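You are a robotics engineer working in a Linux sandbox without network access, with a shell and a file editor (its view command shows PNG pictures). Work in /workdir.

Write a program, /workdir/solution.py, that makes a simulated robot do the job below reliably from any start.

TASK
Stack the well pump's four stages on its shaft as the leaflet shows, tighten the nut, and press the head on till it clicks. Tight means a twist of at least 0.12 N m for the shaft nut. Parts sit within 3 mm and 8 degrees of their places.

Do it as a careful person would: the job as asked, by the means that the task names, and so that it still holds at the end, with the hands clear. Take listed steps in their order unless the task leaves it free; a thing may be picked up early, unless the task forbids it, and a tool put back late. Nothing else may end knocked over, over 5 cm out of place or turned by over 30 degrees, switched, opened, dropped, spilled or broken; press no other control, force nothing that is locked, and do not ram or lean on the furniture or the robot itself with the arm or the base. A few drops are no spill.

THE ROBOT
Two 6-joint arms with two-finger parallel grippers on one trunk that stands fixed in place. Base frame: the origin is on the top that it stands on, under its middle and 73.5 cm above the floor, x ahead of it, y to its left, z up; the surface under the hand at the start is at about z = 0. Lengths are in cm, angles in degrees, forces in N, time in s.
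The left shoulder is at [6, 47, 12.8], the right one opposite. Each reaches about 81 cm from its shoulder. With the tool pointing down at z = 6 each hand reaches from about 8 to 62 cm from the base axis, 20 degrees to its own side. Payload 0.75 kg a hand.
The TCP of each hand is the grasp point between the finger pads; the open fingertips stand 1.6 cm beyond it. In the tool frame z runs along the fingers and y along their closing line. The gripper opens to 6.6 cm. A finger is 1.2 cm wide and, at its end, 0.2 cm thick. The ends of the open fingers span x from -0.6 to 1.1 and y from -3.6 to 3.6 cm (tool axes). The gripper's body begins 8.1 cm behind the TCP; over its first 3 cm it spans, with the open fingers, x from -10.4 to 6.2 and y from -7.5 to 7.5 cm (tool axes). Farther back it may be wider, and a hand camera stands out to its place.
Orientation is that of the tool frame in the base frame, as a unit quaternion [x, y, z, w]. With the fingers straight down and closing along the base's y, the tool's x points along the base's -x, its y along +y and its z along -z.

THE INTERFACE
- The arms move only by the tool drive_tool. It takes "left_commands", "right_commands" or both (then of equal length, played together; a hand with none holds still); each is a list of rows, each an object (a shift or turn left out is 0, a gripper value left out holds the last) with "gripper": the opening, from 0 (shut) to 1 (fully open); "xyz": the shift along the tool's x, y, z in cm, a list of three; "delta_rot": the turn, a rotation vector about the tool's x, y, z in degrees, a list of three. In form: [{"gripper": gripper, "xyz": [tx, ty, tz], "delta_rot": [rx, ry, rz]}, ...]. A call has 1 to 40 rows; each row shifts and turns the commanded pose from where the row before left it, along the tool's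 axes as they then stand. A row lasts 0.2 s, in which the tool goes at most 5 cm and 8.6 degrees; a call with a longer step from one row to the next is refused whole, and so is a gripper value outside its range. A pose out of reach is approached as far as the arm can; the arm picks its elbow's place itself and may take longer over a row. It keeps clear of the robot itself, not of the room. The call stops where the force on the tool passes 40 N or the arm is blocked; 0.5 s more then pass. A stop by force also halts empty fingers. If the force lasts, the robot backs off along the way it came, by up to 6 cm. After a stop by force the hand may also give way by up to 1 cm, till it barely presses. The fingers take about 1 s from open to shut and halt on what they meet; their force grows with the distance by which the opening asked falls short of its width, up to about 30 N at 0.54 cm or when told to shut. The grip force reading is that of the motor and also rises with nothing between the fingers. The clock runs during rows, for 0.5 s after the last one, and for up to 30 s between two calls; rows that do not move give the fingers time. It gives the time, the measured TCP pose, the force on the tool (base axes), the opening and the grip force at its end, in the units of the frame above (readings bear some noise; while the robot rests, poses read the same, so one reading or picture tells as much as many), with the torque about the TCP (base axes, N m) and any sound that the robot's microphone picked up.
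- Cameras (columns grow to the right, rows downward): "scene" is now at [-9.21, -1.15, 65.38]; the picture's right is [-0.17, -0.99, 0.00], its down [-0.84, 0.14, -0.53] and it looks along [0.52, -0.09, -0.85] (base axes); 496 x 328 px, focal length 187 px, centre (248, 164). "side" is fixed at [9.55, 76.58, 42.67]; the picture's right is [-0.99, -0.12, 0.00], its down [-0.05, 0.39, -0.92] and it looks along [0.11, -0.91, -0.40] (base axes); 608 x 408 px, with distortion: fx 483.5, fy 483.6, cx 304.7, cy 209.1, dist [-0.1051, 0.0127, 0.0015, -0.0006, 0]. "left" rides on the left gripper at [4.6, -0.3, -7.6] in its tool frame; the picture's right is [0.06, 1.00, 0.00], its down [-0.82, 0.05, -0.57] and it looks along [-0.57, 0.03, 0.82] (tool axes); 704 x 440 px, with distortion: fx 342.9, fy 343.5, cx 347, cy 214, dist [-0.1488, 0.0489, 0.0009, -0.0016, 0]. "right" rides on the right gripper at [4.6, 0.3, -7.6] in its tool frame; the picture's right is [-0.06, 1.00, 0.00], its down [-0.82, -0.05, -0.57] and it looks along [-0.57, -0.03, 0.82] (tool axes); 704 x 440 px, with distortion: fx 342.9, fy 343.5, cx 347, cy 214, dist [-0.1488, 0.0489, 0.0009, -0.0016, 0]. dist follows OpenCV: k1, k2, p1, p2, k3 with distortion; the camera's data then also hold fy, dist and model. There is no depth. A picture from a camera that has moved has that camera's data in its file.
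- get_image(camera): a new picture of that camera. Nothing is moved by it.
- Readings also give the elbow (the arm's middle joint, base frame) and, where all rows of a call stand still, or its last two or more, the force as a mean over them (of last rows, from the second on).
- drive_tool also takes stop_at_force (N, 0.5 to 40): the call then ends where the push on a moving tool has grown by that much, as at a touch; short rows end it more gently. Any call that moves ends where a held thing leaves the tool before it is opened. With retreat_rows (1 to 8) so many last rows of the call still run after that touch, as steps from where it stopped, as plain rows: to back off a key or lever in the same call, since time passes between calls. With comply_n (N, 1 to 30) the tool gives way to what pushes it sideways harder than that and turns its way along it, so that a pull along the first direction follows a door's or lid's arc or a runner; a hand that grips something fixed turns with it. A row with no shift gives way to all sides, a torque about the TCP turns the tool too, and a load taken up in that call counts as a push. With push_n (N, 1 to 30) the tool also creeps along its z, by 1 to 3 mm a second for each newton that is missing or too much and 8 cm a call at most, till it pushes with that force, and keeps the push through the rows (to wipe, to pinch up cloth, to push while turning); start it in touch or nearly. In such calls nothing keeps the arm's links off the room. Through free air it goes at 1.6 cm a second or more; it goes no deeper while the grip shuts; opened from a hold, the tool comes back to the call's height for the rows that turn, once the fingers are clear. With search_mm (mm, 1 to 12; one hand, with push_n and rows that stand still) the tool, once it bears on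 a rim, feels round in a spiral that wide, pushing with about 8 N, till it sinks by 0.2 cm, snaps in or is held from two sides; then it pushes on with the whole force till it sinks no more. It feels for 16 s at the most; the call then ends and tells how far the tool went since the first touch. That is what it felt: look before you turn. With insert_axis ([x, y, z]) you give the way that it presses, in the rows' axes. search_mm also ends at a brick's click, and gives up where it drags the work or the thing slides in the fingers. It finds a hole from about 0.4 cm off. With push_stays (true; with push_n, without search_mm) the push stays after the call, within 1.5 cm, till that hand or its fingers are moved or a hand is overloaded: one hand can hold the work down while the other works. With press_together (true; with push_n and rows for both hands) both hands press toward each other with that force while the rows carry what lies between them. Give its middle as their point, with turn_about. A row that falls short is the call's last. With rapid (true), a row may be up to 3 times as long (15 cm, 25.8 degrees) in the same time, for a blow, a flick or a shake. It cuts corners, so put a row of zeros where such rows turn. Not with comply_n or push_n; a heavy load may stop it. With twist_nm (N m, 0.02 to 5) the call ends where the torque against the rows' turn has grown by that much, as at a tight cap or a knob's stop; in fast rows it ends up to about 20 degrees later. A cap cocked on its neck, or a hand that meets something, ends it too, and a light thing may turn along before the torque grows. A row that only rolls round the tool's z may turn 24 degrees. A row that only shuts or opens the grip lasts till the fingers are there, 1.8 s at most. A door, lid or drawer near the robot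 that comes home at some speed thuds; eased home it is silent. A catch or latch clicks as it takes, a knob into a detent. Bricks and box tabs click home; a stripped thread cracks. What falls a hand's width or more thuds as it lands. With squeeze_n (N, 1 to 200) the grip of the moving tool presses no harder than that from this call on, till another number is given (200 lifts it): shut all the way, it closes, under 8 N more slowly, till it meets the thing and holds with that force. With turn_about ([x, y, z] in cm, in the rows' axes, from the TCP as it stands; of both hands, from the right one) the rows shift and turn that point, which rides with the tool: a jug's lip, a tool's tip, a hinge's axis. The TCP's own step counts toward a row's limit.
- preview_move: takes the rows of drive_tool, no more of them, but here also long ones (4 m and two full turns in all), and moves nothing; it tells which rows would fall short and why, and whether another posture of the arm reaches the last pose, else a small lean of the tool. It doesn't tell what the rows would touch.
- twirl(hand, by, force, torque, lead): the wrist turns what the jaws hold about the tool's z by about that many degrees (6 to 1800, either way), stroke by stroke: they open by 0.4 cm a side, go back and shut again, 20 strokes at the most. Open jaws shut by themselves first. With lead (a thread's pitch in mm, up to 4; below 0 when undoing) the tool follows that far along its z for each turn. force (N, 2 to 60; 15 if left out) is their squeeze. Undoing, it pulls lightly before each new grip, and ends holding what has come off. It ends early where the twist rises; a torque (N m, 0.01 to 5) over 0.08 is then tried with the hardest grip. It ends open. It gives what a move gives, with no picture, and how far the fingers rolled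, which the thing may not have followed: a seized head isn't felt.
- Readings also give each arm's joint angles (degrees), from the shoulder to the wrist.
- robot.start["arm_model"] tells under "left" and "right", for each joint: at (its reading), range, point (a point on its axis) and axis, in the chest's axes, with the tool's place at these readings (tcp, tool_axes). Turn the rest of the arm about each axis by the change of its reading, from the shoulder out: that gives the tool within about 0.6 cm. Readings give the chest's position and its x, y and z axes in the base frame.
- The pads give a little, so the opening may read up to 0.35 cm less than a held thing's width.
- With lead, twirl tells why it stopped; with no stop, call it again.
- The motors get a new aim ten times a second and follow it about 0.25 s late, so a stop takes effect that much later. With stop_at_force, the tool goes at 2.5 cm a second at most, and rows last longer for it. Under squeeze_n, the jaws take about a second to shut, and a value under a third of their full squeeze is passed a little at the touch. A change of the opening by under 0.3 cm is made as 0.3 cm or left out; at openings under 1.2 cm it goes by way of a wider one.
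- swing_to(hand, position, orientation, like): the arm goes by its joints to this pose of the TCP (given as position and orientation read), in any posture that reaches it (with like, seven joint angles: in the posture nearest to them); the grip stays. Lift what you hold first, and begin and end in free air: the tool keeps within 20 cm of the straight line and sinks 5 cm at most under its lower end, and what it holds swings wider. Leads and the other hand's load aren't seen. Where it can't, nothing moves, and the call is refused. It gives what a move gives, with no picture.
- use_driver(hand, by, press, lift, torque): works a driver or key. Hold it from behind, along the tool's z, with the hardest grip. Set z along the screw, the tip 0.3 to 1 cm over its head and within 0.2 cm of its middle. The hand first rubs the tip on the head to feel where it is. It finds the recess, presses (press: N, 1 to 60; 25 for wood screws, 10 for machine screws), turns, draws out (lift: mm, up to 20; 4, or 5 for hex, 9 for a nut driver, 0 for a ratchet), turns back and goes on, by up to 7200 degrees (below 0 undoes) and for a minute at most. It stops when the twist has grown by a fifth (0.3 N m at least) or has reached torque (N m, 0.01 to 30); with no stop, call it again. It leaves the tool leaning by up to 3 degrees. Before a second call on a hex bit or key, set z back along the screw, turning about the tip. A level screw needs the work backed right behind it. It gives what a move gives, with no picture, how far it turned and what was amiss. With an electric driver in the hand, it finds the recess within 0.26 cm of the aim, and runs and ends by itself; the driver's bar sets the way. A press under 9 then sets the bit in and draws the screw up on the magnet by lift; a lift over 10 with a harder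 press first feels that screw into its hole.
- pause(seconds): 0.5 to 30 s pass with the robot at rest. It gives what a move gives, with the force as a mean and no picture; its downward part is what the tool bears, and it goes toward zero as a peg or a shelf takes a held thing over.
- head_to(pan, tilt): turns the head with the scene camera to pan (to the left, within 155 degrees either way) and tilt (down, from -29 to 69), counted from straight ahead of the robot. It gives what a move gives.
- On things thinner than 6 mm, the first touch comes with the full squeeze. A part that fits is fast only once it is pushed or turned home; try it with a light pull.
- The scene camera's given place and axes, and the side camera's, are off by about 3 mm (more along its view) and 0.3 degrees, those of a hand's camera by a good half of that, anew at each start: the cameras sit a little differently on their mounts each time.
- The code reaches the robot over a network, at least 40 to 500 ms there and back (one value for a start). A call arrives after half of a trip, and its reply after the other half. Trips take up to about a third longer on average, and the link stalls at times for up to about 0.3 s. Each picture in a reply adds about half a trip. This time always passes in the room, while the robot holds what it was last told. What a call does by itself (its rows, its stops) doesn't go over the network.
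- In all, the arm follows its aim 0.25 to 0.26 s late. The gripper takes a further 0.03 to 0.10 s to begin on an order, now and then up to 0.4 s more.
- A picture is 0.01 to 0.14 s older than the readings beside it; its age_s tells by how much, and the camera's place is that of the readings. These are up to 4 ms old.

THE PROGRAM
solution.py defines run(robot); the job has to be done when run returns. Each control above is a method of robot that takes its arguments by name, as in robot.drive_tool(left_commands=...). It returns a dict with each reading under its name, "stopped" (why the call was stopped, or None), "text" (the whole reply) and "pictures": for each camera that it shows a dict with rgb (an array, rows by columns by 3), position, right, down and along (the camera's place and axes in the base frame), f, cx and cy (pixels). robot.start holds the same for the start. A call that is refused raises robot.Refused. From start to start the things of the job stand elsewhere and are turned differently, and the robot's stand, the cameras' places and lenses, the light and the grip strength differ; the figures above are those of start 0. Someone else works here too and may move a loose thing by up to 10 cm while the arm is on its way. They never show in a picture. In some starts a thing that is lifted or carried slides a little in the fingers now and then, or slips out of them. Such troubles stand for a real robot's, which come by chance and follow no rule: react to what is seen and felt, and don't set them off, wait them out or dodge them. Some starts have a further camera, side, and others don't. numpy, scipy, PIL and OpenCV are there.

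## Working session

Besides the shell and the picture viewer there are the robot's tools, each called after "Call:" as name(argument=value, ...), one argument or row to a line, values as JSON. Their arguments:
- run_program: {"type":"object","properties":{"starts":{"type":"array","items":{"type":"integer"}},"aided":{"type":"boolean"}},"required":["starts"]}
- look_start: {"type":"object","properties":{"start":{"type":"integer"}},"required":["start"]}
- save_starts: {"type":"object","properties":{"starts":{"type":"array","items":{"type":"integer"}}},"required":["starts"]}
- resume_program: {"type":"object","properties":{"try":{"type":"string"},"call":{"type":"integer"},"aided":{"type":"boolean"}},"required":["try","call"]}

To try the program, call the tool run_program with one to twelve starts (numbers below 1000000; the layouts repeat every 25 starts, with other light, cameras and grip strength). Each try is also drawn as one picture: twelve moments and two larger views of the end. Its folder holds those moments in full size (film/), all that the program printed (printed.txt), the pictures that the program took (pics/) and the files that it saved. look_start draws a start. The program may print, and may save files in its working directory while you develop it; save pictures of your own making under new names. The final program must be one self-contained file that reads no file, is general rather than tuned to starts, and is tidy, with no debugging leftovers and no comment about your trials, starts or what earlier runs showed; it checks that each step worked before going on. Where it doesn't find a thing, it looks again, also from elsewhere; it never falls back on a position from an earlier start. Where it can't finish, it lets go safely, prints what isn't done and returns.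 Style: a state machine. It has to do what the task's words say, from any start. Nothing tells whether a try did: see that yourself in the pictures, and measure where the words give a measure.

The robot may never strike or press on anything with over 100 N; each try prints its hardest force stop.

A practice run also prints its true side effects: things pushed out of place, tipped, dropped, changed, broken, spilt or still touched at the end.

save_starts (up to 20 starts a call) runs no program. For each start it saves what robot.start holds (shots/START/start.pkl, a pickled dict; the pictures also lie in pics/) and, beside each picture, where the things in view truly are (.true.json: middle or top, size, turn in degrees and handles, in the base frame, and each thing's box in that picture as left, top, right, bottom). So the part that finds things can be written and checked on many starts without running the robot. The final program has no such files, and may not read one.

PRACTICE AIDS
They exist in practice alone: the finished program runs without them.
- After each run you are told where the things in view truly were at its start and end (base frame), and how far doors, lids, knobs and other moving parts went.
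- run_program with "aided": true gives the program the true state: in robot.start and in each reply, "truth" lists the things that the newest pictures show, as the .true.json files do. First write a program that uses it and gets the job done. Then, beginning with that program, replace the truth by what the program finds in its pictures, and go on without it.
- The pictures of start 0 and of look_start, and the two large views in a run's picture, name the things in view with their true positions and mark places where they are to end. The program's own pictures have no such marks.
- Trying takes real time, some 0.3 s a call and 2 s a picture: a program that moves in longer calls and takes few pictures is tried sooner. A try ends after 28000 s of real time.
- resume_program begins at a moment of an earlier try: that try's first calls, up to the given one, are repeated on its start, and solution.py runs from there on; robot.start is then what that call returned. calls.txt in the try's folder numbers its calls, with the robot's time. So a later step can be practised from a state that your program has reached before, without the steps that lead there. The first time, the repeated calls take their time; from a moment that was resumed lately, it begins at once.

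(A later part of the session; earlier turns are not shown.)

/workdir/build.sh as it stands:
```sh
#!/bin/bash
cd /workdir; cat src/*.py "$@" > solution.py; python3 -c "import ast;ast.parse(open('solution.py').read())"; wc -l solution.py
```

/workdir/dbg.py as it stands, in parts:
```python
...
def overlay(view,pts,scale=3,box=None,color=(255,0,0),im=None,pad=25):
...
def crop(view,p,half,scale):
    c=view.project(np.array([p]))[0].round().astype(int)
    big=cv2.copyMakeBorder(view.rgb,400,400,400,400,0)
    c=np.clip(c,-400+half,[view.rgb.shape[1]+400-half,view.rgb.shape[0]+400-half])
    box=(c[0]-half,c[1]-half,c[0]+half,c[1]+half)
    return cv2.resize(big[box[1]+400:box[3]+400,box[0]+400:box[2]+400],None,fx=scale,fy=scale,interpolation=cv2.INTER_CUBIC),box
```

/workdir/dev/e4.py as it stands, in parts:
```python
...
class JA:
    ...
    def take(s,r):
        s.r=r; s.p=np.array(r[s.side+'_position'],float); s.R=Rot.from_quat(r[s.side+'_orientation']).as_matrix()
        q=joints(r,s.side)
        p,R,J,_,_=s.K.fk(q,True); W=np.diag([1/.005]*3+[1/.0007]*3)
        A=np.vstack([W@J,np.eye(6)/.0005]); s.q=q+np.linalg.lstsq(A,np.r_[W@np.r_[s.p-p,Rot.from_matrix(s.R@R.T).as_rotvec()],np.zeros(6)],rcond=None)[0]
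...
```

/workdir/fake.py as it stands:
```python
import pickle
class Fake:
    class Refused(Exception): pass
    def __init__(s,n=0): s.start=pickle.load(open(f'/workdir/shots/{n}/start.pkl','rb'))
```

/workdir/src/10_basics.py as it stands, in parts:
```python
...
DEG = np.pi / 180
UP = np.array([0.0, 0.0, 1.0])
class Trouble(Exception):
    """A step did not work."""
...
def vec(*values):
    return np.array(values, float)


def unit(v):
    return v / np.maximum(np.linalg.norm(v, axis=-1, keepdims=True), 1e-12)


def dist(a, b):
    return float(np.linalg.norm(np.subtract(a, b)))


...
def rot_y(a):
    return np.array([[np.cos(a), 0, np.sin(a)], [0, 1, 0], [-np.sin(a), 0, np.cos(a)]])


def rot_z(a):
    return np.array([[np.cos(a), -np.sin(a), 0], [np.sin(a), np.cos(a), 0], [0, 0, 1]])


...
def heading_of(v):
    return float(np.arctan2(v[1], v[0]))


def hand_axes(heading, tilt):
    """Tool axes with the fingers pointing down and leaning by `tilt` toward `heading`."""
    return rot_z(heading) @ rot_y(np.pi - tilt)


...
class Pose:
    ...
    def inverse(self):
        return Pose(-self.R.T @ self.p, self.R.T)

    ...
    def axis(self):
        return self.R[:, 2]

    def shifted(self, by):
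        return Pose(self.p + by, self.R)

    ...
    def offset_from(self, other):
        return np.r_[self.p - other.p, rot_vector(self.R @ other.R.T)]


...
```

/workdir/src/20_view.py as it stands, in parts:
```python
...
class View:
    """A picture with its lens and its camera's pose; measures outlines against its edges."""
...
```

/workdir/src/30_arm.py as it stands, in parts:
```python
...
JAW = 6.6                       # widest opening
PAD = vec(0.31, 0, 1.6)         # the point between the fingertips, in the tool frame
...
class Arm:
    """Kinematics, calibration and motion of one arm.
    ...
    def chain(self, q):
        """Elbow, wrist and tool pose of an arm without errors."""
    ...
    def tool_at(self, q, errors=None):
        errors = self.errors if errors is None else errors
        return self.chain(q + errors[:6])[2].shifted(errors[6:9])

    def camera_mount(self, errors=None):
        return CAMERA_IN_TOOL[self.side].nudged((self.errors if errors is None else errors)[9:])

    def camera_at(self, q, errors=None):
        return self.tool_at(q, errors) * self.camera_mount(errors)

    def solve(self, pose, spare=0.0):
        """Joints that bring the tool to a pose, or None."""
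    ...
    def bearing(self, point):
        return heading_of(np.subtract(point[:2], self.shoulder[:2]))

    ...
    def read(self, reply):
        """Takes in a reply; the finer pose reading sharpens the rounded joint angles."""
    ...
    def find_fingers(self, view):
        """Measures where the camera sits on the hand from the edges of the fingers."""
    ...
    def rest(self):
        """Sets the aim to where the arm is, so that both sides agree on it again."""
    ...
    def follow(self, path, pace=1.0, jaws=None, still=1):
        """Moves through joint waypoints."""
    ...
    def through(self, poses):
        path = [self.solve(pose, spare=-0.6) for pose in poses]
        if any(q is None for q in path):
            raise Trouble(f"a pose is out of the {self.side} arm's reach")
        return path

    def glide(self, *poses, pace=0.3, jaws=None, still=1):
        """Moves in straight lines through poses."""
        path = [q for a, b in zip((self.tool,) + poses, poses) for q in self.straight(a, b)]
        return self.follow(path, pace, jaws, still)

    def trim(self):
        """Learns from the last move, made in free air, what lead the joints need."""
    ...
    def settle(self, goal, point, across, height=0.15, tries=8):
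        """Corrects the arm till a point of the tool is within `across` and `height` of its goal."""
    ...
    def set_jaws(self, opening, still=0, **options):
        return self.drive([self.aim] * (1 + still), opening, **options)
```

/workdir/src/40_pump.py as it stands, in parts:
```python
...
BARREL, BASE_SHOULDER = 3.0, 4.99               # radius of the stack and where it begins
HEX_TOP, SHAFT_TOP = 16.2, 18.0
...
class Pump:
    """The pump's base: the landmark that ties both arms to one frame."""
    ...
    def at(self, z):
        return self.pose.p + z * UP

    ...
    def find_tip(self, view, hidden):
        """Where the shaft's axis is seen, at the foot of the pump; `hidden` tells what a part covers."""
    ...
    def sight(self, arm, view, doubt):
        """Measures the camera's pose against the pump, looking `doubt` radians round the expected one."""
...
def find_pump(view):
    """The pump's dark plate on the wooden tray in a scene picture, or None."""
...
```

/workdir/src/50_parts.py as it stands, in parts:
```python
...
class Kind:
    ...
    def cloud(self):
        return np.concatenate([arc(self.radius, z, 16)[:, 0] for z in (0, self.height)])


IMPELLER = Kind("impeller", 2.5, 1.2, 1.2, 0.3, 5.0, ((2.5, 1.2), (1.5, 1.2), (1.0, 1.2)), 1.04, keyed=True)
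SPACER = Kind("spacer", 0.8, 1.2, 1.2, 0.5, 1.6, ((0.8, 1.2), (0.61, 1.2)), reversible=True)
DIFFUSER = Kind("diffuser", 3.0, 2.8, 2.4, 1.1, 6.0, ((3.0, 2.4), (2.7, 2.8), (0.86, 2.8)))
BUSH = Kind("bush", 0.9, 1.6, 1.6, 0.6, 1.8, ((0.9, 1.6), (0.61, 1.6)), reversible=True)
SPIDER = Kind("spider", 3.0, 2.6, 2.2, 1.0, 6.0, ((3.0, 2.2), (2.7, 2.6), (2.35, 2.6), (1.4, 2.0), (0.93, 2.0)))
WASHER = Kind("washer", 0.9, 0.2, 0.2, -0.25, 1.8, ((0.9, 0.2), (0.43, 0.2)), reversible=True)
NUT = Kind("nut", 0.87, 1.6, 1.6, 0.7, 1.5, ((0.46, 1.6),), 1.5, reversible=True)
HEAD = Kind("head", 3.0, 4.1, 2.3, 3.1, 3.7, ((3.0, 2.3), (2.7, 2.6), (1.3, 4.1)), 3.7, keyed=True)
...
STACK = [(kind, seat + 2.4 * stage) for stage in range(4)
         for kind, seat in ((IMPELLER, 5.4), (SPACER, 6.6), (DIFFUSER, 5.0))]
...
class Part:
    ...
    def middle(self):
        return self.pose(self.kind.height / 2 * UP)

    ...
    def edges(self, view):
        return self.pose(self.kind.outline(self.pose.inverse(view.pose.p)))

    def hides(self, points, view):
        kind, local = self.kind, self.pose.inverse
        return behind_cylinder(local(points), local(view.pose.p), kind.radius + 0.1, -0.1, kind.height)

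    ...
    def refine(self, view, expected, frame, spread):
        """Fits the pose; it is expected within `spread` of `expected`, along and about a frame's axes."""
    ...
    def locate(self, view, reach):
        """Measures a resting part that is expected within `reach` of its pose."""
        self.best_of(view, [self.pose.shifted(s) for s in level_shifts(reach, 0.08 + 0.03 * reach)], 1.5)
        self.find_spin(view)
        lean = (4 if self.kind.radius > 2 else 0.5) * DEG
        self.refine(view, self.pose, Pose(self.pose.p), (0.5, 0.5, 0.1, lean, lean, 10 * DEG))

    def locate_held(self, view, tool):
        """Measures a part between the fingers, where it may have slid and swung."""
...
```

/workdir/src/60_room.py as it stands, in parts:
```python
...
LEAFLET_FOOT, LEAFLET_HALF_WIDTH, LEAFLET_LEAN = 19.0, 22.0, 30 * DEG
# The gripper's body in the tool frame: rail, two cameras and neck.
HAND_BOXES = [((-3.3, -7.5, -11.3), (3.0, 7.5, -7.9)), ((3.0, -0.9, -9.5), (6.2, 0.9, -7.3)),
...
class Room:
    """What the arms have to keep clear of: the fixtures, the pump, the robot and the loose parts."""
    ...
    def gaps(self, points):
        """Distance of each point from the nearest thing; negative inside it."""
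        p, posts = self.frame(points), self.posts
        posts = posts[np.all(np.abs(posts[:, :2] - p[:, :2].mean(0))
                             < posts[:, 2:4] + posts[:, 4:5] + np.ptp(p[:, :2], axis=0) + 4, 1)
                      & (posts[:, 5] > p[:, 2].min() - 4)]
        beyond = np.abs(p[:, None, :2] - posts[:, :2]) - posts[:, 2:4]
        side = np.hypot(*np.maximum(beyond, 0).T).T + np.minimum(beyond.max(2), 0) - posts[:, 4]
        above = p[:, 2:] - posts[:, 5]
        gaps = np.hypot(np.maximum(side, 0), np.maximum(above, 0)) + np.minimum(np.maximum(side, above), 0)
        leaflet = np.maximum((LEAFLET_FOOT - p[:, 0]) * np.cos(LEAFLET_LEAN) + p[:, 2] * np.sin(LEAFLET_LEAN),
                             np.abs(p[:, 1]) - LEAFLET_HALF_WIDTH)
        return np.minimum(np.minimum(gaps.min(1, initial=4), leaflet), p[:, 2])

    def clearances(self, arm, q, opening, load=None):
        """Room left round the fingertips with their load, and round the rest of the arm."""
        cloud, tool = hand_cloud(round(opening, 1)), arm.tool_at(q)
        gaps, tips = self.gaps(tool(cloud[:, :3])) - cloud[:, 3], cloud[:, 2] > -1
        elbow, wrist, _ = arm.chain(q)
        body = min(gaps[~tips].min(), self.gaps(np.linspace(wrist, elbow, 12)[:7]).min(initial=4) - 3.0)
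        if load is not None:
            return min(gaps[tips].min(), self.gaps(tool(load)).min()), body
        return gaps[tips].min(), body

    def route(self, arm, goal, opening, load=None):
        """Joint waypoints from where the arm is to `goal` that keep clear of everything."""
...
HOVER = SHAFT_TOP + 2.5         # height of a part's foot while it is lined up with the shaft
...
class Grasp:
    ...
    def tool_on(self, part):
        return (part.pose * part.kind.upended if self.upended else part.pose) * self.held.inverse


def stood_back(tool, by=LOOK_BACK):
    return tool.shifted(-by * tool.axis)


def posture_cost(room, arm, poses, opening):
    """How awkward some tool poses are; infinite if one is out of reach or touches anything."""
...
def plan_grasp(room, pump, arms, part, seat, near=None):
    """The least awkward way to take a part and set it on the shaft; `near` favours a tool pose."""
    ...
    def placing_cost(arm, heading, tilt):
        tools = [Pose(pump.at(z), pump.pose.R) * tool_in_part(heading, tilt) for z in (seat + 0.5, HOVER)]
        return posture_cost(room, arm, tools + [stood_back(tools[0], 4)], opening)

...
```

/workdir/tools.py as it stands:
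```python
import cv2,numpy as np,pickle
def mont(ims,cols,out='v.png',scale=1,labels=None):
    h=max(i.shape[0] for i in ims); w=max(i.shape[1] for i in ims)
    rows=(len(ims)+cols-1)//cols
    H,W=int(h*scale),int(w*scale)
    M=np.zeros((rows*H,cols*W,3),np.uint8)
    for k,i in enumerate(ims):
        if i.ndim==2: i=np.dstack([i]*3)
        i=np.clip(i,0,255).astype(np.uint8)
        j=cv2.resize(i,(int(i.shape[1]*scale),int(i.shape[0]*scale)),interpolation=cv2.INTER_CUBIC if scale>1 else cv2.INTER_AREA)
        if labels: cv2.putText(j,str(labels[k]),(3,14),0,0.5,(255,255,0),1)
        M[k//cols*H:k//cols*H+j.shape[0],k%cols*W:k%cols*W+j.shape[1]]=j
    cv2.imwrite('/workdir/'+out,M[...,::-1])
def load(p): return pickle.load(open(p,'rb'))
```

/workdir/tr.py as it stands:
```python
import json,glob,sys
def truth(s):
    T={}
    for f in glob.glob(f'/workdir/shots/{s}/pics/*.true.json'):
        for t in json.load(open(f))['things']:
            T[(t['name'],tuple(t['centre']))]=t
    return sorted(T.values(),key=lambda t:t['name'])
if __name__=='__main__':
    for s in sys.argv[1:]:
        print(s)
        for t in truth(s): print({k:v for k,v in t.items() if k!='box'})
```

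```bash
cd /workdir && sed -i 's/for z in (seat + 0.5, HOVER)\]/for z in (seat + 1.0, HOVER)]/' src/60_room.py && cat > src/80_job.py <<'E'
# ---------------------------------------------------------------- the job

# Looks at the pump that calibrate an arm: turn from the arm's bearing, tilt of the tool, its height,
# and how far the line of sight lies below and beside the fingers (degrees and cm).
CALIBRATION_LOOKS = [(0, 15, 25, 18, 0), (45, 10, 24, 12, 8), (-45, 10, 24, 12, -8),
                     (-30, 35, 23, 15, 10), (30, 35, 23, 15, -10), (0, 0, 23, 22, 0)]


class Job:
    """The state machine: each state is a method that returns the next one."""

    def __init__(self, robot):
        self.robot = robot
        self.arms = [Arm(robot, "right"), Arm(robot, "left")]
        self.pump = None
        self.loose = []             # parts known to lie about
        self.done = 0               # number of parts on the shaft
        self.part = self.grasp = self.axis = None

    # -- helpers

    @property
    def kind(self):
        return STACK[self.done][0]

    @property
    def seat(self):
        return STACK[self.done][1]

    @property
    def arm(self):
        return self.grasp.arm

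    @property
    def held(self):
        return self.arm.tool * self.grasp.held

    def room(self, without=None):
        return Room(self.pump, self.arms, [part for part in self.loose if part is not without])

    def go(self, arm, goal, jaws=None, load=None):
        """Takes an arm to a tool pose by a clear way."""
        q = arm.through([goal])[0]
        opening = max(arm.opening, jaws or 0)
        arm.follow(self.room().route(arm, q, opening, load), 1.0 if load is None else 0.7, jaws, still=2)
        arm.trim()

    @staticmethod
    def parking(arm):
        out = np.sign(arm.shoulder[1]) * 10 * DEG
        return Pose(arm.shoulder * vec(1, 1, 0) + rot_z(out) @ vec(24, 0, 25), hand_axes(out, 0))

    def make_way_for(self, arm):
        for other in self.arms:
            if other is not arm and dist(other.tool.p, self.parking(other).p) > 5:
                self.go(other, self.parking(other))

    def look_at(self, arm, target, turn, tilt, height, below, beside=0):
        """A picture of a point from the nearest viewpoint to the given one that the arm can take."""
        for lean in range(tilt, 56, 5):
            axes = hand_axes(arm.bearing(target) + turn * DEG, lean * DEG)
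            ray = axes @ vec(-np.sin(below * DEG), np.tan(beside * DEG), np.cos(below * DEG))
            mount = axes @ arm.camera_mount().p
            goal = Pose(target + ray * (height + mount[2] - target[2]) / ray[2] - mount, axes)
            if posture_cost(self.room(), arm, [goal], JAW) < np.inf:
                self.make_way_for(arm)
                self.go(arm, goal, JAW)
                return arm.look()
        return None

    def tool_for(self, foot, spin=0.0):
        """The tool pose that holds the part upright on the shaft's axis with its foot at a height."""
        return Pose(self.axis + foot * UP, self.pump.pose.R @ rot_z(self.grasp.spin + spin)) * self.grasp.held.inverse

    # -- states

    def clear_view(self):
        for arm in self.arms:
            arm.rest()
            tool = arm.tool
            inward = -unit((tool.p - arm.shoulder) * vec(1, 1, 0))
            lifted = [arm.solve(tool.shifted(max(25 - tool.p[2], 0) * UP + back * inward)) for back in range(0, 10, 2)]
            arm.follow([q for q in lifted if q is not None][:1] + arm.through([self.parking(arm)]))
        return self.seek_pump

    def seek_pump(self):
        for pan, tilt in ((0, 55), (-12, 50), (12, 60)):
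            self.robot.head_to(pan=pan, tilt=tilt)
            self.pump = find_pump(View(self.robot.get_image(camera="scene")["pictures"]["scene"]))
            if self.pump:
                return self.calibrate
        raise Trouble("the pump was not found")

    def calibrate(self):
        for arm in self.arms:
            for look in 2 * CALIBRATION_LOOKS:
                if len(arm.sightings) == len(CALIBRATION_LOOKS):
                    break
                view = self.look_at(arm, self.pump.at(4), *look)
                if view and not arm.finger_fit:
                    arm.find_fingers(view)
                if view and arm.finger_fit:
                    self.pump.sight(arm, view, max(7 / (1 + 0.8 * len(arm.sightings)), 1) * DEG)
            if len(arm.sightings) < 4:
                raise Trouble(f"the {arm.side} arm could not be calibrated")
        return self.survey

    def choose(self):
        plans = [(*plan_grasp(self.room(part), self.pump, self.arms, part, self.seat), part)
                 for part in self.loose if part.kind is self.kind]
        cost, self.grasp, self.part = min(plans, key=lambda plan: plan[0], default=(np.inf, None, None))
        if self.grasp is None:
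            raise Trouble(f"no {self.kind.name} can be reached")
        self.make_way_for(self.arm)
        return self.inspect

    def inspect(self):
        for _ in range(3):
            self.go(self.arm, stood_back(self.grasp.tool_on(self.part)), JAW)
            self.part.locate(self.arm.look(), 1.2)
            if self.part.support < 0.55:
                raise Trouble(f"the {self.kind.name} is not where it was")
            cost, grasp = plan_grasp(self.room(self.part), self.pump, [self.arm], self.part, self.seat, self.arm.tool)
            if grasp is None:
                raise Trouble(f"the {self.kind.name} cannot be reached")
            self.grasp = grasp
            change = stood_back(grasp.tool_on(self.part)).offset_from(self.arm.tool)
            if np.linalg.norm(change[:3]) < 2 and np.linalg.norm(change[3:]) < 16 * DEG:
                break
        return self.pick

    def pick(self):
        arm, kind, grasp = self.arm, self.kind, self.grasp
        tool = grasp.tool_on(self.part)
        near = stood_back(tool, min(kind.height - kind.grip + 0.8, 2.2))
        arm.glide(near, jaws=grasp.opening, still=2)
        arm.trim()
        arm.settle(near, PAD, 0.12, 0.25, tries=3)
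        arm.glide(tool, pace=0.2)
        if arm.tool(PAD)[2] - tool(PAD)[2] > 0.55:
            raise Trouble(f"the fingers met something beside the {kind.name}")
        arm.trim()
        arm.settle(tool, PAD, 0.18, 0.18, tries=2)
        arm.set_jaws(kind.width - 0.8, still=2)
        if not kind.width - 0.55 < arm.opening < kind.width + 0.3:
            raise Trouble(f"the {kind.name} was missed")
        grasp.held = arm.tool.inverse * (self.part.pose * kind.upended if grasp.upended else self.part.pose)
        grasp.held.p[1] = 0
        self.loose.remove(self.part)
        arm.glide(arm.tool.shifted(3 * UP))
        arm.trim()
        return self.carry

    def carry(self):
        self.axis = self.pump.pose.p
        self.go(self.arm, self.tool_for(HOVER), load=self.grasp.held(self.kind.cloud()))
        return self.line_up

    def line_up(self):
        arm = self.arm
        view = arm.look()
        self.part.pose = self.held
        self.part.locate_held(view, arm.tool)
        if arm.opening < self.kind.width - 0.55 or self.part.support < 0.5:
            raise Trouble(f"the {self.kind.name} is not in the fingers")
        self.grasp.held = arm.tool.inverse * self.part.pose
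        self.axis = self.pump.find_tip(view, lambda points: self.part.hides(points, view))
        return self.lower

    def lower(self):
        arm, foot = self.arm, self.grasp.held.p
        arm.glide(self.tool_for(SHAFT_TOP + 1.0))
        arm.trim()
        arm.settle(self.tool_for(SHAFT_TOP + 0.5), foot, 0.06, 0.25)
        blocked = 0
        while True:
            height = self.held.p[2]
            goal = max(height - (0.8 if height > HEX_TOP - 0.8 else 2.0), self.seat - 0.8)
            arm.glide(self.tool_for(goal), pace=0.25)
            print('  lower', round(goal, 2), (self.held.p - self.axis).round(2))
            if self.held.p[2] - goal > 0.45:
                if self.held.p[2] < self.seat + 0.3:
                    return self.release
                blocked += 1
                if blocked > 3:
                    raise Trouble(f"the {self.kind.name} does not go down")
                self.wiggle()
            elif goal == self.seat - 0.8:
                return self.release

    def wiggle(self):
        height = self.held.p[2] - 0.6
        poses = []
        for a in np.linspace(0, 4 * np.pi, 17):
            spin = self.kind.keyed * a * np.sin(a) * 0.8 * DEG
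            poses.append(self.tool_for(height, spin).shifted(0.03 * a * vec(np.cos(a), np.sin(a), 0)))
        self.arm.glide(*poses, pace=0.12)
        print('  wiggle', (self.held.p - self.axis).round(2))

    def release(self):
        arm, kind = self.arm, self.kind
        arm.follow([arm.joints], still=0)
        arm.set_jaws(self.grasp.opening, still=1)
        arm.glide(stood_back(arm.tool), pace=0.5, still=2)
        arm.trim()
        return self.check

    def check(self):
        self.part.pose = Pose(self.pump.at(self.seat), self.pump.pose.R @ rot_z(self.grasp.spin))
        view = self.arm.look()
        self.part.refine(view, self.part.pose, Pose(self.part.pose.p), (0.05, 0.05, 0.4, 2 * DEG, 2 * DEG, 5 * DEG))
        print('  seated', (self.part.pose.p - self.pump.pose.p).round(2), round(self.part.support, 2))
        if self.kind.radius == BARREL:
            self.pump.shoulder = self.seat + self.kind.wall
        self.done += 1
        return self.choose if self.done < len(STACK) else None


E
cat > dev/common.py <<'E'


import pickle, time, io, traceback, os
np.set_printoptions(suppress=True, linewidth=200)
KINDS_T={'stage impeller':IMPELLER,'steel spacer':SPACER,'stage diffuser':DIFFUSER,'bronze bush':BUSH,'bearing spider':SPIDER,'shaft washer':WASHER,'shaft nut':NUT}
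class Proxy:
    def __init__(s,robot,n=0,start=None):
        s._r=robot; s.n=n; s.start=start or robot.start; s.Refused=robot.Refused; s.last=robot.start
    def __getattr__(s,name):
        f=getattr(s._r,name)
        def g(**k):
            s.n+=1
            r=f(**k); s.last=r
            t=r.get('text','')
            if r.get('stopped') or 'short' in t or r.get('sound') or 'sound' in t or 'hear' in t: print('   !call',s.n,name,r.get('stopped'),'|',t[:130].replace('\n',' '),'|',[l for l in t.split('\n') if 'sound' in l or 'hear' in l or 'short' in l][:3])
            return r
        return g
class Pk(pickle.Pickler):
    def persistent_id(s,o):
        if isinstance(o,Proxy) or type(o).__name__=='Fake': return 'robot'
        if isinstance(o,Kind): return 'g:'+o.name.upper()
        if isinstance(o,type) and globals().get(o.__name__) is o and o.__module__==Job.__module__: return 'g:'+o.__name__
class Upk(pickle.Unpickler):
    def persistent_load(s,i): return s.robot if i=='robot' else globals()[i[2:]]
def dump(o,path):
    with open(path,'wb') as f: Pk(f).dump(o)
def undump(path,robot=None):
    u=Upk(open(path,'rb')); u.robot=robot; return u.load()
LOG=[]; NOW={}
_look=Arm.look
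def look(self):
    v=_look(self); j=NOW.get('job')
    LOG.append(dict(state=NOW.get('state'),done=j.done,n=self.robot.n,side=self.side,joints=v.joints,opening=v.opening,errors=self.errors.copy(),open=v.open>0,
        pic=dict(rgb=v.rgb,f=v.focal[0],fy=v.focal[1],cx=v.centre[0],cy=v.centre[1],dist=v.lens,position=v.pose.p,right=v.pose.R[:,0],down=v.pose.R[:,1],along=v.pose.R[:,2]),
        tool=self.tool,pump=j.pump.pose,part=j.part and Part(j.part.kind,j.part.pose),held=j.grasp and j.grasp.held,truth=self.reply.get('truth')))
    return v
Arm.look=look
def true_parts(T):
    parts=[]
    for t in T:
        k=KINDS_T.get(t['name'],HEAD); c=np.array(t['centre']); tilt=t['tilt']
        R=rot_z(t['yaw']*DEG)
        if 60<tilt<120: R=rot_y(-np.pi/2)
        elif 3<tilt<60: R=rot_y(tilt*DEG*np.sign(c[0]-35))@R
        parts.append(Part(k,Pose(c-R[:,2]*k.height/2,R)))
    return parts
def near_truth(job,p):
    T=[t for t in job.robot.last.get('truth') or [] if KINDS_T.get(t['name'],HEAD) is job.part.kind]
    if not T: return ''
    t=min(T,key=lambda t:dist(t['centre'],p)); return f"truth {t['centre']} yaw {t['yaw']} tilt {t['tilt']}"
def report(job,name):
    if name in ('inspect','line_up','check') and job.part:
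        P=job.part; g=job.grasp
        print('  ',P.kind.name,g.arm.side,'mid',P.middle.round(2),'yaw %.0f tilt %.1f sup %.2f'%(heading_of(P.pose.R[:,0])/DEG,np.arccos(np.clip(P.pose.axis[2],-1,1))/DEG,P.support),near_truth(job,P.middle),
              'tooltilt %.0f'%(np.arctan2(-g.held.R[0,2],-g.held.R[2,2])/DEG), ('axis',(job.axis-job.pump.pose.p).round(2)) if name=='line_up' else '')
    if name=='pick': print('   open',job.arm.opening,'force',job.arm.reply[job.arm.side+'_finger_force'],'pad in part',job.grasp.held.inverse(PAD).round(2))
def dev_loop(job,state,stop=lambda job,name:False):
    NOW['job']=job; t0=time.time()
    try:
        while state:
            name=state.__name__; NOW['state']=name
            for a in job.arms: a.reply={k:v for k,v in a.reply.items() if k!='pictures'}
            dump((job,name,job.robot.n),'ck_%04d_%s_%d.pkl'%(job.robot.n,name,job.done))
            if stop(job,name): break
            print('[%d] t=%.0f real=%.0f %s %d'%(job.robot.n,job.robot.last.get('t',0),time.time()-t0,name,job.done))
            state=job.advance(state) if hasattr(job,'advance') else state(); report(job,name)
    except Exception: traceback.print_exc(); print(traceback.format_exc()[-600:])
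    dump(LOG,'log.pkl')
def resume(robot,path):
    px=Proxy(robot); job,name,n=undump(path,px); px.n=n; job.robot=px
    return job,getattr(job,name)
E
cat > dev/a1.py <<'E'
def run(robot):
    px=Proxy(robot); job=Job(px); T=robot.start['truth']
    y0=[t for t in T if t['name']=='shaft washer'][0]['centre'][1]-31.5
    def seek_pump():
        job.pump=Pump(Pose(vec(35.2,y0,0))); return job.calibrate
    def survey():
        job.loose=true_parts(T)
        if not any(p.kind is HEAD for p in job.loose): job.loose.append(Part(HEAD,Pose(vec(34.6,-25.4,1.2))))
        return job.choose
    job.seek_pump=seek_pump; Job.survey=staticmethod(survey)
    Job.seek_pump=staticmethod(seek_pump); del job.seek_pump
    dev_loop(job,job.clear_view,lambda j,n: j.done==3)
E
./build.sh dev/common.py dev/a1.py
```

```text
1260 solution.py
```

Call:
run_program(
  starts=[0],
  aided=true,
)

```text
start 0: the program ran to its end; ended at 9 s after 4 calls; force stops 0; side effects: none; picture: runs/011_start0/film.png
truly, at the start (base frame, cm): stage impeller middle [25.2, 4.0, 2.4], turned -90.0 degrees; steel spacer middle [46.8, -2.2, 1.8], turned -55.0 degrees; stage diffuser middle [15.7, -31.3, 2.0], turned 87.0 degrees; stage impeller middle [25.2, 13.2, 2.4], turned -78.0 degrees; steel spacer middle [45.4, 10.1, 1.8], turned -84.0 degrees; stage diffuser middle [20.9, -15.3, 2.6], turned -47.0 degrees; stage impeller middle [34.4, 4.0, 2.4], turned -66.0 degrees; steel spacer middle [44.7, -7.5, 1.8], turned 57.0 degrees; stage diffuser middle [34.5, -38.9, 2.6], turned -98.0 degrees; stage impeller middle [34.4, 13.2, 2.4], turned -54.0 degrees; steel spacer middle [47.7, 21.4, 1.8], turned 51.0 degrees; stage diffuser middle [46.6, -43.0, 2.6], turned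 53.0 degrees; bronze bush middle [15.8, 21.6, 0.8], turned -61.0 degrees; bearing spider middle [47.1, -21.1, 2.5], turned -9.0 degrees; shaft washer middle [32.2, 21.5, 2.1], turned -90.0 degrees; shaft nut middle [24.9, -24.2, 2.0], turned -24.0 degrees
truly, at the end (base frame, cm): stage impeller middle [25.2, 4.0, 2.4], turned -90.0 degrees; steel spacer middle [46.8, -2.2, 1.8], turned -55.0 degrees; stage diffuser middle [15.7, -31.3, 2.0], turned 87.0 degrees; stage impeller middle [25.2, 13.2, 2.4], turned -78.0 degrees; steel spacer middle [45.4, 10.1, 1.8], turned -84.0 degrees; stage diffuser middle [20.9, -15.3, 2.6], turned -47.0 degrees; stage impeller middle [34.4, 4.0, 2.4], turned -66.0 degrees; steel spacer middle [44.7, -7.5, 1.8], turned 57.0 degrees; stage diffuser middle [34.5, -38.9, 2.6], turned -98.0 degrees; stage impeller middle [34.4, 13.2, 2.4], turned -54.0 degrees; steel spacer middle [47.7, 21.4, 1.8], turned 51.0 degrees; stage diffuser middle [46.6, -43.0, 2.6], turned 53.0 degrees; bronze bush middle [15.8, 21.6, 0.8], turned -61.0 degrees; bearing spider middle [47.1, -21.1, 2.5], turned -9.0 degrees; shaft washer middle [32.2, 21.5, 2.1], turned -90.0 degrees; shaft nut middle [24.9, -24.2, 2.0], turned -24.0 degrees
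[0] t=0 real=0 clear_view 0
[4] t=9 real=11 seek_pump 0
[4] t=9 real=11 calibrate 0
Traceback (most recent call last):
  File "solution.py", line 1243, in dev_loop
    state=job.advance(state) if hasattr(job,'advance') else state(); report(job,name)
                                                            ~~~~~^^
  File "solution.py", line 1058, in calibrate
    view = self.look_at(arm, self.pump.at(4), *look)
  File "solution.py", line 1026, in look_at
    self.go(arm, goal, JAW)
    ~~~~~~~^^^^^^^^^^^^^^^^
  File "solution.py", line 1004, in go
    arm.follow(self.room().route(arm, q, opening, load), 1.0 if load is None else 0.7, jaws, still=2)
               ~~~~~~~~~~~~~~~~~^^^^^^^^^^^^^^^^^^^^^^^
  File "solution.py", line 876, in route
    raise Trouble(f"no clear way for the {arm.side} arm")
<run_path>.Trouble: no clear way for the right arm
                                              ~~~~~^^
  File "solution.py", line 1058, in calibrate
    view = self.look_at(arm, self.pump.at(4), *look)
  File "solution.py", line 1026, in look_at
    self.go(arm, goal, JAW)
    ~~~~~~~^^^^^^^^^^^^^^^^
  File "solution.py", line 1004, in go
    arm.follow(self.room().route(arm, q, opening, load), 1.0 if load is None else 0.7, jaws, still=2)
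               ~~~~~~~~~~~~~~~~~^^^^^^^^^^^^^^^^^^^^^^^
  File "solution.py", line 876, in route
    raise Trouble(f"no clear way for the {arm.side} arm")
<run_path>.Trouble: no clear way for the right arm
```

```bash
cd /workdir && cat > env.py <<'E'
import sys,glob
exec(''.join(open(f).read() for f in sorted(glob.glob('/workdir/src/*.py'))))
exec(open('/workdir/dev/common.py').read())
from fake import Fake
from tools import *; from dbg import *
E
python3 - <<'E'
exec(open('env.py').read())
job,name,n=undump('runs/011_start0/ck_0004_calibrate_0.pkl',Fake())
arm=job.arms[0]; room=job.room()
def go(arm,goal,*a):
    q=arm.solve(goal); print(goal.p,(q/DEG).round(),(arm.joints/DEG).round())
    for z in np.linspace(arm.joints,q,12): print(arm.tool_at(z).p.round(1),np.round(room.clearances(arm,z,6.6),2))
    print(room.route(arm,q,6.6))
    raise SystemExit
job.go=go
job.look_at(arm,job.pump.at(4),*CALIBRATION_LOOKS[0])
E
```

```text
[ 28.50318244 -18.98609163  25.        ] [ 51. -10.  98.   0.  77.  -1.] [ -9. -23. 108.  -0.  94.   1.]
[ 29.6 -50.9  25.1] [3.86 1.  ]
[ 31.  -48.7  25.1] [3.86 1.  ]
[ 32.1 -46.3  25.1] [3.86 1.  ]
[ 33.  -43.6  25.1] [3.86 1.  ]
[ 33.6 -40.8  25.1] [3.86 1.  ]
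[ 33.9 -37.8  25.1] [3.86 1.  ]
[ 33.9 -34.8  25.1] [3.86 1.  ]
[ 33.6 -31.6  25.1] [3.86 1.  ]
[ 32.9 -28.4  25. ] [3.86 1.  ]
[ 31.8 -25.2  25. ] [3.86 1.  ]
[ 30.3 -22.1  25. ] [3.86 1.  ]
[ 28.5 -19.   25. ] [3.86 1.  ]Traceback (most recent call last):
  File "<stdin>", line 10, in <module>
  File "<string>", line 1026, in look_at
  File "<stdin>", line 7, in go
  File "<string>", line 876, in route
Trouble: no clear way for the right arm
```

```bash
cd /workdir && python3 - <<'E'
s=open('src/60_room.py').read()
s=s.replace("np.ptp(p[:, :2], axis=0) + 4, 1)","np.ptp(p[:, :2], axis=0) + FAR, 1)").replace("p[:, 2].min() - 4)]","p[:, 2].min() - FAR)]").replace("gaps.min(1, initial=4)","gaps.min(1, initial=FAR)").replace("[:7]).min(initial=4) - 3.0)","[:7]).min() - 3.0)")
s=s.replace("# The gripper's body in","FAR = 5.0                       # things farther off than this are of no concern\n# The gripper's body in")
open('src/60_room.py','w').write(s)
E
cat > dry.py <<'E'
"""kinematic dry run: arms follow exactly; vision stubbed"""
exec(open('/workdir/env.py').read())
from tr import truth
class Dry(Fake):
    def __init__(s,n):
        Fake.__init__(s,n); s.t=0; s.n=0; s.last=s.start
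def dry_drive(self,aims,jaws=None,**o):
    last=self.chain(self.aim)[2]
    for a in aims:
        p=self.chain(a)[2]; d=p.offset_from(last); last=p
        assert np.linalg.norm(d[:3])<=5 and np.linalg.norm(d[3:])<=8.6*DEG,('long row',d)
    self.aim=aims[-1].copy(); self.joints=self.target.copy() if hasattr(self,'target') else self.aim
    self.robot.t+=0.5+0.2*len(aims); self.robot.n+=1
    if jaws is not None: self.opening=max(np.ravel(jaws)[-1],self.robot.job.kind.width-0.2)
    return self.reply
Arm.drive=dry_drive
Arm.rest=lambda self:None
def dry_look(self):
    self.robot.pics+=1; v=type('V',(),{})(); v.pose=self.camera_at(self.joints); return v
Arm.look=dry_look
def ok(self,*a): self.support=1
Part.locate=Part.locate_held=Part.refine=ok
Pump.find_tip=lambda self,*a:self.pose.p
def sight(self,arm,*a): arm.sightings.append(0)
Pump.sight=sight
def ff(self,v): self.finger_fit=1
Arm.find_fingers=ff
import builtins
def layout(s):
    T=truth(s); y0=[t for t in T if t['name']=='shaft washer'][0]['centre'][1]-31.5
    return true_parts(T),y0
if __name__=='__main__':
  for s in map(int,sys.argv[1:]):
    parts,y0=layout(s); R=Dry(s); R.pics=0; job=Job(R); R.job=job; t0=time.time()
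    job.pump=Pump(Pose(vec(35.2,y0,0)))
    Job.seek_pump=lambda self:self.calibrate
    def survey(self): self.loose=parts; return self.choose
    Job.survey=survey
    state=job.clear_view; out=[]; _p=builtins.print; print=lambda *a,**k:None
    while state and job.done<len(STACK):
        if state.__name__=='choose' and not any(p.kind is job.kind for p in job.loose): out.append(job.kind.name[:3]+':none'); job.done+=1; continue
        try:
            name=state.__name__; state=state()
            if name=='pick': g=job.grasp; out.append(f"{job.kind.name[:3]}:{g.arm.side[0]}{np.arctan2(-g.held.R[0,2],-g.held.R[2,2])/DEG:.0f}")
        except Trouble as t:
            out.append(f'!!{name}:{t}{[p.middle.round(1) for p in job.loose if p.kind is job.kind]}'); job.done+=1; state=job.choose
    print=_p; print(s,y0,' '.join(out),'sim %.0f calls %d pics %d cpu %.0f'%(R.t,R.n,R.pics,time.time()-t0),flush=True)
E
python3 dry.py 0
```

```text
0 -10.0 imp:r32 spa:r32 dif:r32 imp:r32 spa:r10 dif:r22 imp:r16 spa:r36 dif:r16 imp:r32 spa:l36 dif:r-0 bus:r36 spi:r16 was:l32 nut:r16 hea:none sim 557 calls 309 pics 60 cpu 18
```

```bash
cd /workdir && ./build.sh dev/common.py dev/a1.py
```

```text
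1261 solution.py
```

Call:
run_program(
  starts=[0],
  aided=true,
)

```text
start 0: the program ran to its end; ended at 82 s after 41 calls; force stops 0; side effects: wp impeller1 is still touched; picture: runs/012_start0/film.png
truly, at the start (base frame, cm): stage impeller middle [25.2, 4.0, 2.4], turned -90.0 degrees; steel spacer middle [46.8, -2.2, 1.8], turned -55.0 degrees; stage diffuser middle [15.7, -31.3, 2.0], turned 87.0 degrees; stage impeller middle [25.2, 13.2, 2.4], turned -78.0 degrees; steel spacer middle [45.4, 10.1, 1.8], turned -84.0 degrees; stage diffuser middle [20.9, -15.3, 2.6], turned -47.0 degrees; stage impeller middle [34.4, 4.0, 2.4], turned -66.0 degrees; steel spacer middle [44.7, -7.5, 1.8], turned 57.0 degrees; stage diffuser middle [34.5, -38.9, 2.6], turned -98.0 degrees; stage impeller middle [34.4, 13.2, 2.4], turned -54.0 degrees; steel spacer middle [47.7, 21.4, 1.8], turned 51.0 degrees; stage diffuser middle [46.6, -43.0, 2.6], turned 53.0 degrees; bronze bush middle [15.8, 21.6, 0.8], turned -61.0 degrees; bearing spider middle [47.1, -21.1, 2.5], turned -9.0 degrees; shaft washer middle [32.2, 21.5, 2.1], turned -90.0 degrees; shaft nut middle [24.9, -24.2, 2.0], turned -24.0 degrees
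truly, at the end (base frame, cm): stage impeller middle [25.2, 4.0, 2.4], turned -90.0 degrees; steel spacer middle [46.8, -2.2, 1.8], turned -55.0 degrees; stage diffuser middle [15.7, -31.3, 2.0], turned 87.0 degrees; stage impeller middle [35.3, -10.0, 21.5], turned -82.0 degrees; steel spacer middle [45.4, 10.1, 1.8], turned -84.0 degrees; stage diffuser middle [20.9, -15.3, 2.6], turned -47.0 degrees; stage impeller middle [34.4, 4.0, 2.4], turned -66.0 degrees; steel spacer middle [44.7, -7.5, 1.8], turned 57.0 degrees; stage diffuser middle [34.5, -38.9, 2.6], turned -98.0 degrees; stage impeller middle [34.4, 13.2, 2.4], turned -54.0 degrees; steel spacer middle [47.7, 21.4, 1.8], turned 51.0 degrees; stage diffuser middle [46.6, -43.0, 2.6], turned 53.0 degrees; bronze bush middle [15.8, 21.6, 0.8], turned -61.0 degrees; bearing spider middle [47.1, -21.1, 2.5], turned -9.0 degrees; shaft washer middle [32.2, 21.5, 2.1], turned -90.0 degrees; shaft nut middle [24.9, -24.2, 2.0], turned -24.0 degrees
[0] t=0 real=0 clear_view 0
[4] t=9 real=10 seek_pump 0
[4] t=9 real=10 calibrate 0
[29] t=0 real=81 survey 0
[29] t=0 real=81 choose 0
[30] t=60 real=89 inspect 0
   impeller right mid [25.2  13.28  1.92] yaw -56 tilt 0.1 sup 0.66 truth [25.2, 13.2, 2.4] yaw -78.0 tilt 0 tooltilt 32 
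[32] t=0 real=98 pick 0
   open 4.83 force 29.3 pad in part [-0.05  0.04  0.33]
[39] t=78 real=114 carry 0
[40] t=82 real=121 line_up 0
Traceback (most recent call last):
  File "solution.py", line 1244, in dev_loop
    state=job.advance(state) if hasattr(job,'advance') else state(); report(job,name)
                                                            ~~~~~^^
  File "solution.py", line 1125, in line_up
    raise Trouble(f"the {self.kind.name} is not in the fingers")
<run_path>.Trouble: the impeller is not in the fingers
Traceback (most recent call last):
  File "solution.py", line 1244, in dev_loop
    state=job.advance(state) if hasattr(job,'advance') else state(); report(job,name)
                                                            ~~~~~^^
  File "solution.py", line 1125, in line_up
    raise Trouble(f"the {self.kind.name} is not in the fingers")
<run_path>.Trouble: the impeller is not in the fingers
```

```bash
cd /workdir && cat >> env.py <<'E'
def mkview(l):
    v=View(l['pic']); v.open=l['open'].astype(np.float32); return v
def show(v,P,half=None,scale=3,extra=None):
    half=half or int(400/scale/1.0/ 1)
    im,box=crop(v,P.middle,half,scale)
    overlay(v,P.edges(v)[:,0],scale,box,im=im)
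    if extra is not None: overlay(v,extra,scale,box,color=(0,255,0),im=im)
    return im
E
python3 - <<'E'
exec(open('env.py').read())
L=undump('runs/012_start0/log.pkl')
ims=[]
for l in L[-2:]:
    v=mkview(l); P=Part(l['part'].kind,l['part'].pose)
    if l['state']=='line_up': P.pose=l['tool']*l['held']
    ims.append(show(v,P,150,2))
    if l['state']=='line_up': P.locate_held(v,l['tool'])
    else: P.locate(v,1.2)
    print(P.middle,P.support,l['errors'].round(3),[t for t in l['truth'] if 'imp' in t['name']][:2])
    ims.append(show(v,P,150,2))
    ims.append(v.rgb)
mont(ims,3)
E
```

```text
[25.20489731 13.27533429  1.92082165] 0.6590909090909091 [ 0.003 -0.002  0.001 -0.011  0.012  0.025  0.27   0.103 -0.287 -0.096  0.011  0.035 -0.001 -0.004  0.002] [{'name': 'stage impeller', 'centre': [25.2, 4.0, 2.4], 'size': [5.0, 5.0, 1.2], 'yaw': -90.0, 'tilt': 0, 'foot_top_z': [1.8, 3.0]}, {'name': 'stage impeller', 'centre': [25.2, 13.2, 2.4], 'size': [5.0, 5.0, 1.2], 'yaw': -78.0, 'tilt': 0, 'foot_top_z': [1.8, 3.0]}]
[35.41652521 -9.49776016 20.99320204] 0.256198347107438 [ 0.003 -0.002  0.001 -0.011  0.012  0.025  0.27   0.103 -0.287 -0.096  0.011  0.035 -0.001 -0.004  0.002] [{'name': 'stage impeller', 'centre': [25.2, 4.0, 2.4], 'size': [5.0, 5.0, 1.2], 'yaw': -90.0, 'tilt': 0, 'foot_top_z': [1.8, 3.0]}, {'name': 'stage impeller', 'centre': [35.3, -10.0, 21.5], 'size': [5.0, 5.0, 1.2], 'yaw': -82.0, 'tilt': 0, 'foot_top_z': [20.9, 22.1]}]
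```

View /workdir/v.png

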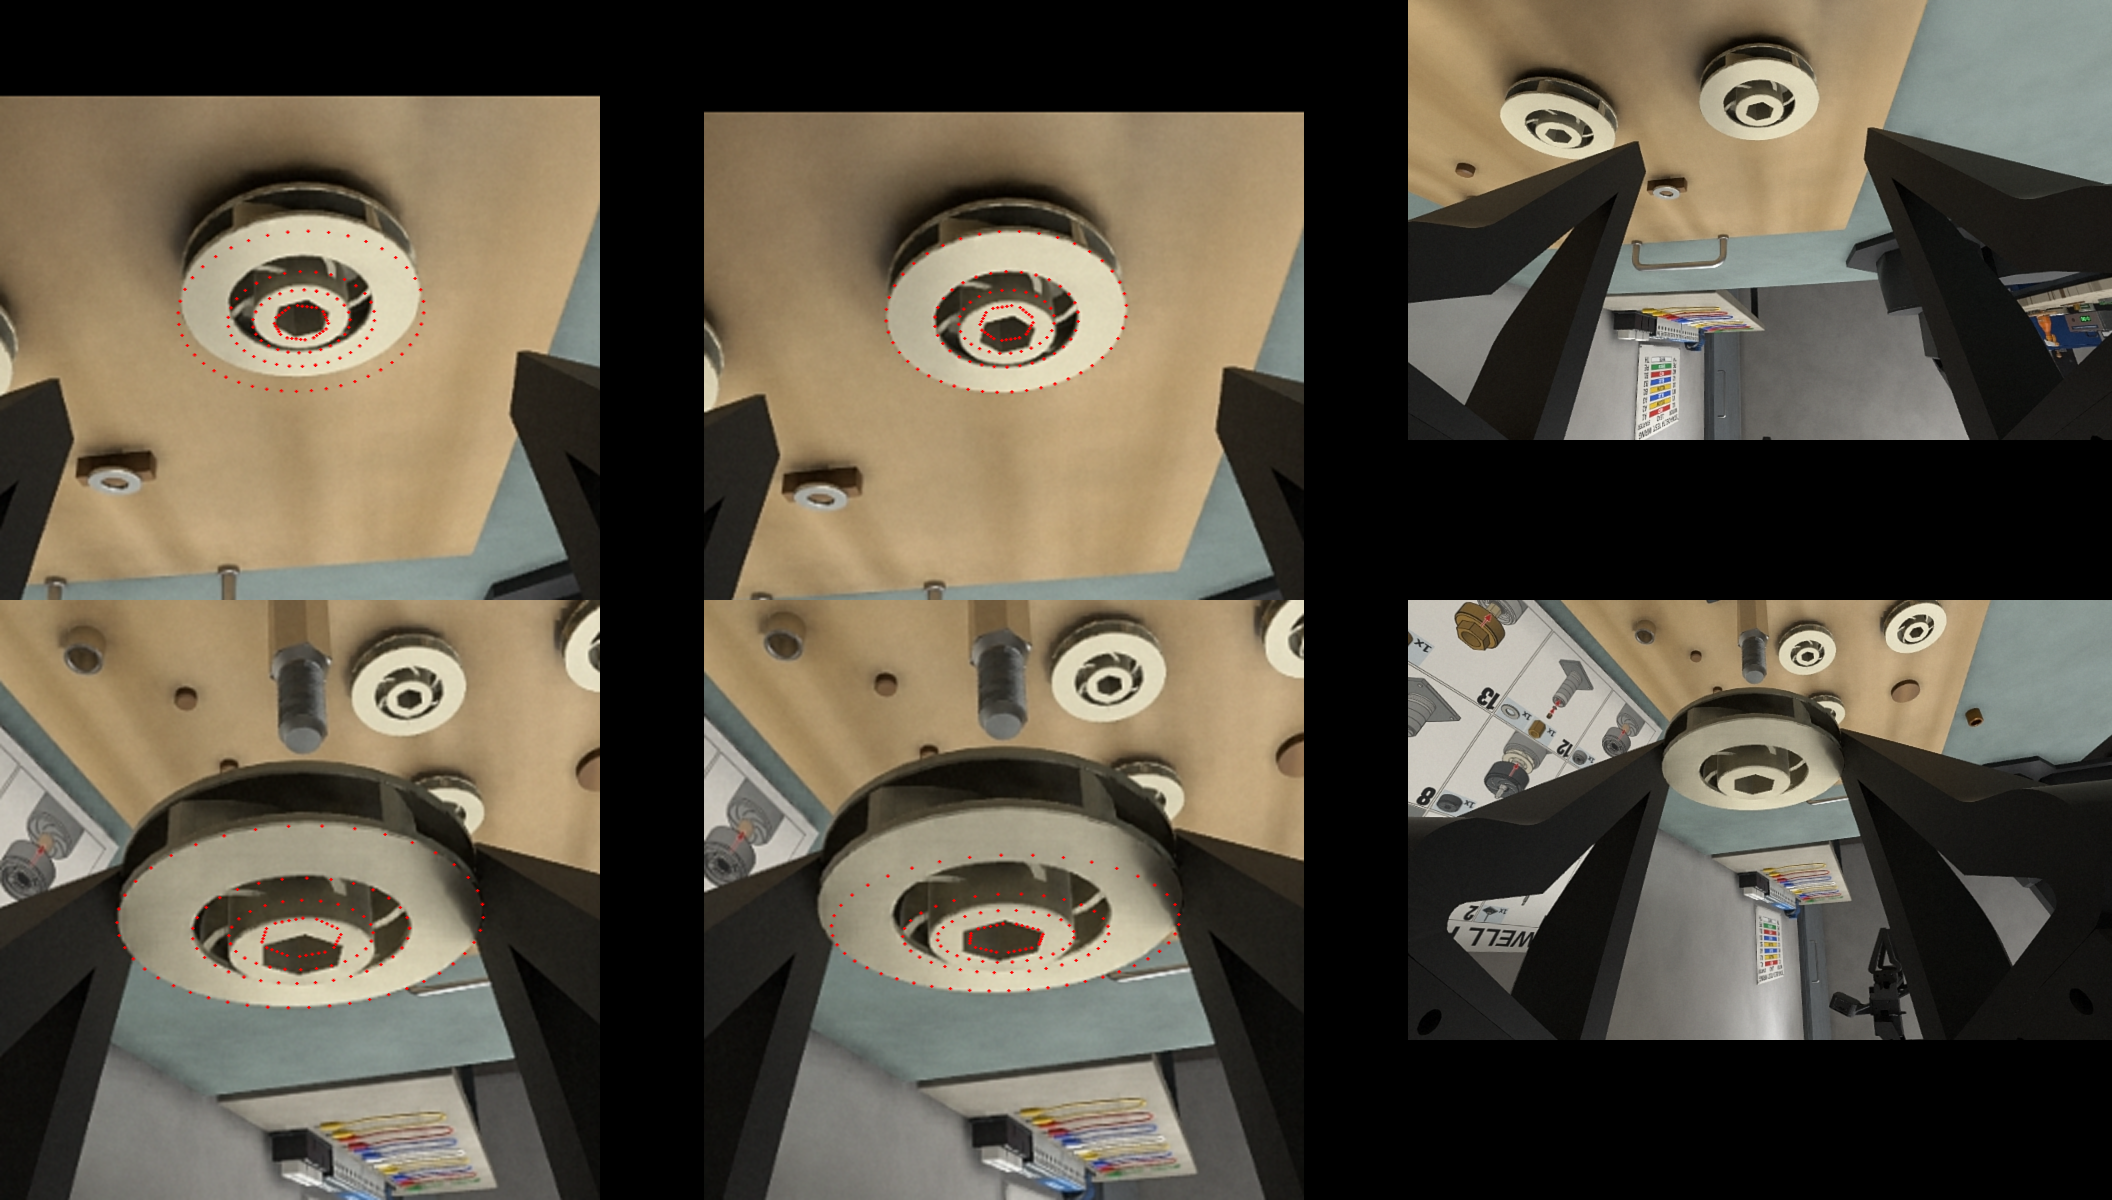

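```bash
cd /workdir && cat > dev/a2.py <<'E'
def run(robot):
    job,state=resume(robot,'/workdir/runs/012_start0/ck_0029_choose_0.pkl'); NOW['job']=job
    try:
      for kind,xy,side in [(HEAD,(35,-25),0),(SPIDER,(47,-21),0),(DIFFUSER,(34,-39),0),(DIFFUSER,(15,-31),0),(NUT,(25,-24),0),(SPACER,(45,-7),0),(IMPELLER,(25,13),1),(WASHER,(32,21),1),(BUSH,(16,21),1),(SPACER,(47,21),1)]:
        job.part=min([p for p in job.loose if p.kind is kind],key=lambda p:dist(p.middle[:2],xy)); NOW['state']='study'
        for turn,tilt in ((0,-15),(20,15),(-20,35)):
            v=job.look_at(job.arms[side],job.part.middle,turn,tilt,job.part.middle[2]+(6.5 if kind.radius>2 else 5.5),15)
            print(kind.name,tilt,v is not None)
    except Exception: print(traceback.format_exc())
    dump(LOG,'log.pkl')
E
./build.sh dev/common.py dev/a2.py; sed -n 27,31p runs/012_start0/calls.txt
```

```text
1259 solution.py
27 52.3 s get_image
28 53.6 s drive_tool
29 53.7 s get_image
30 59.6 s drive_tool
31 65.3 s drive_tool
```

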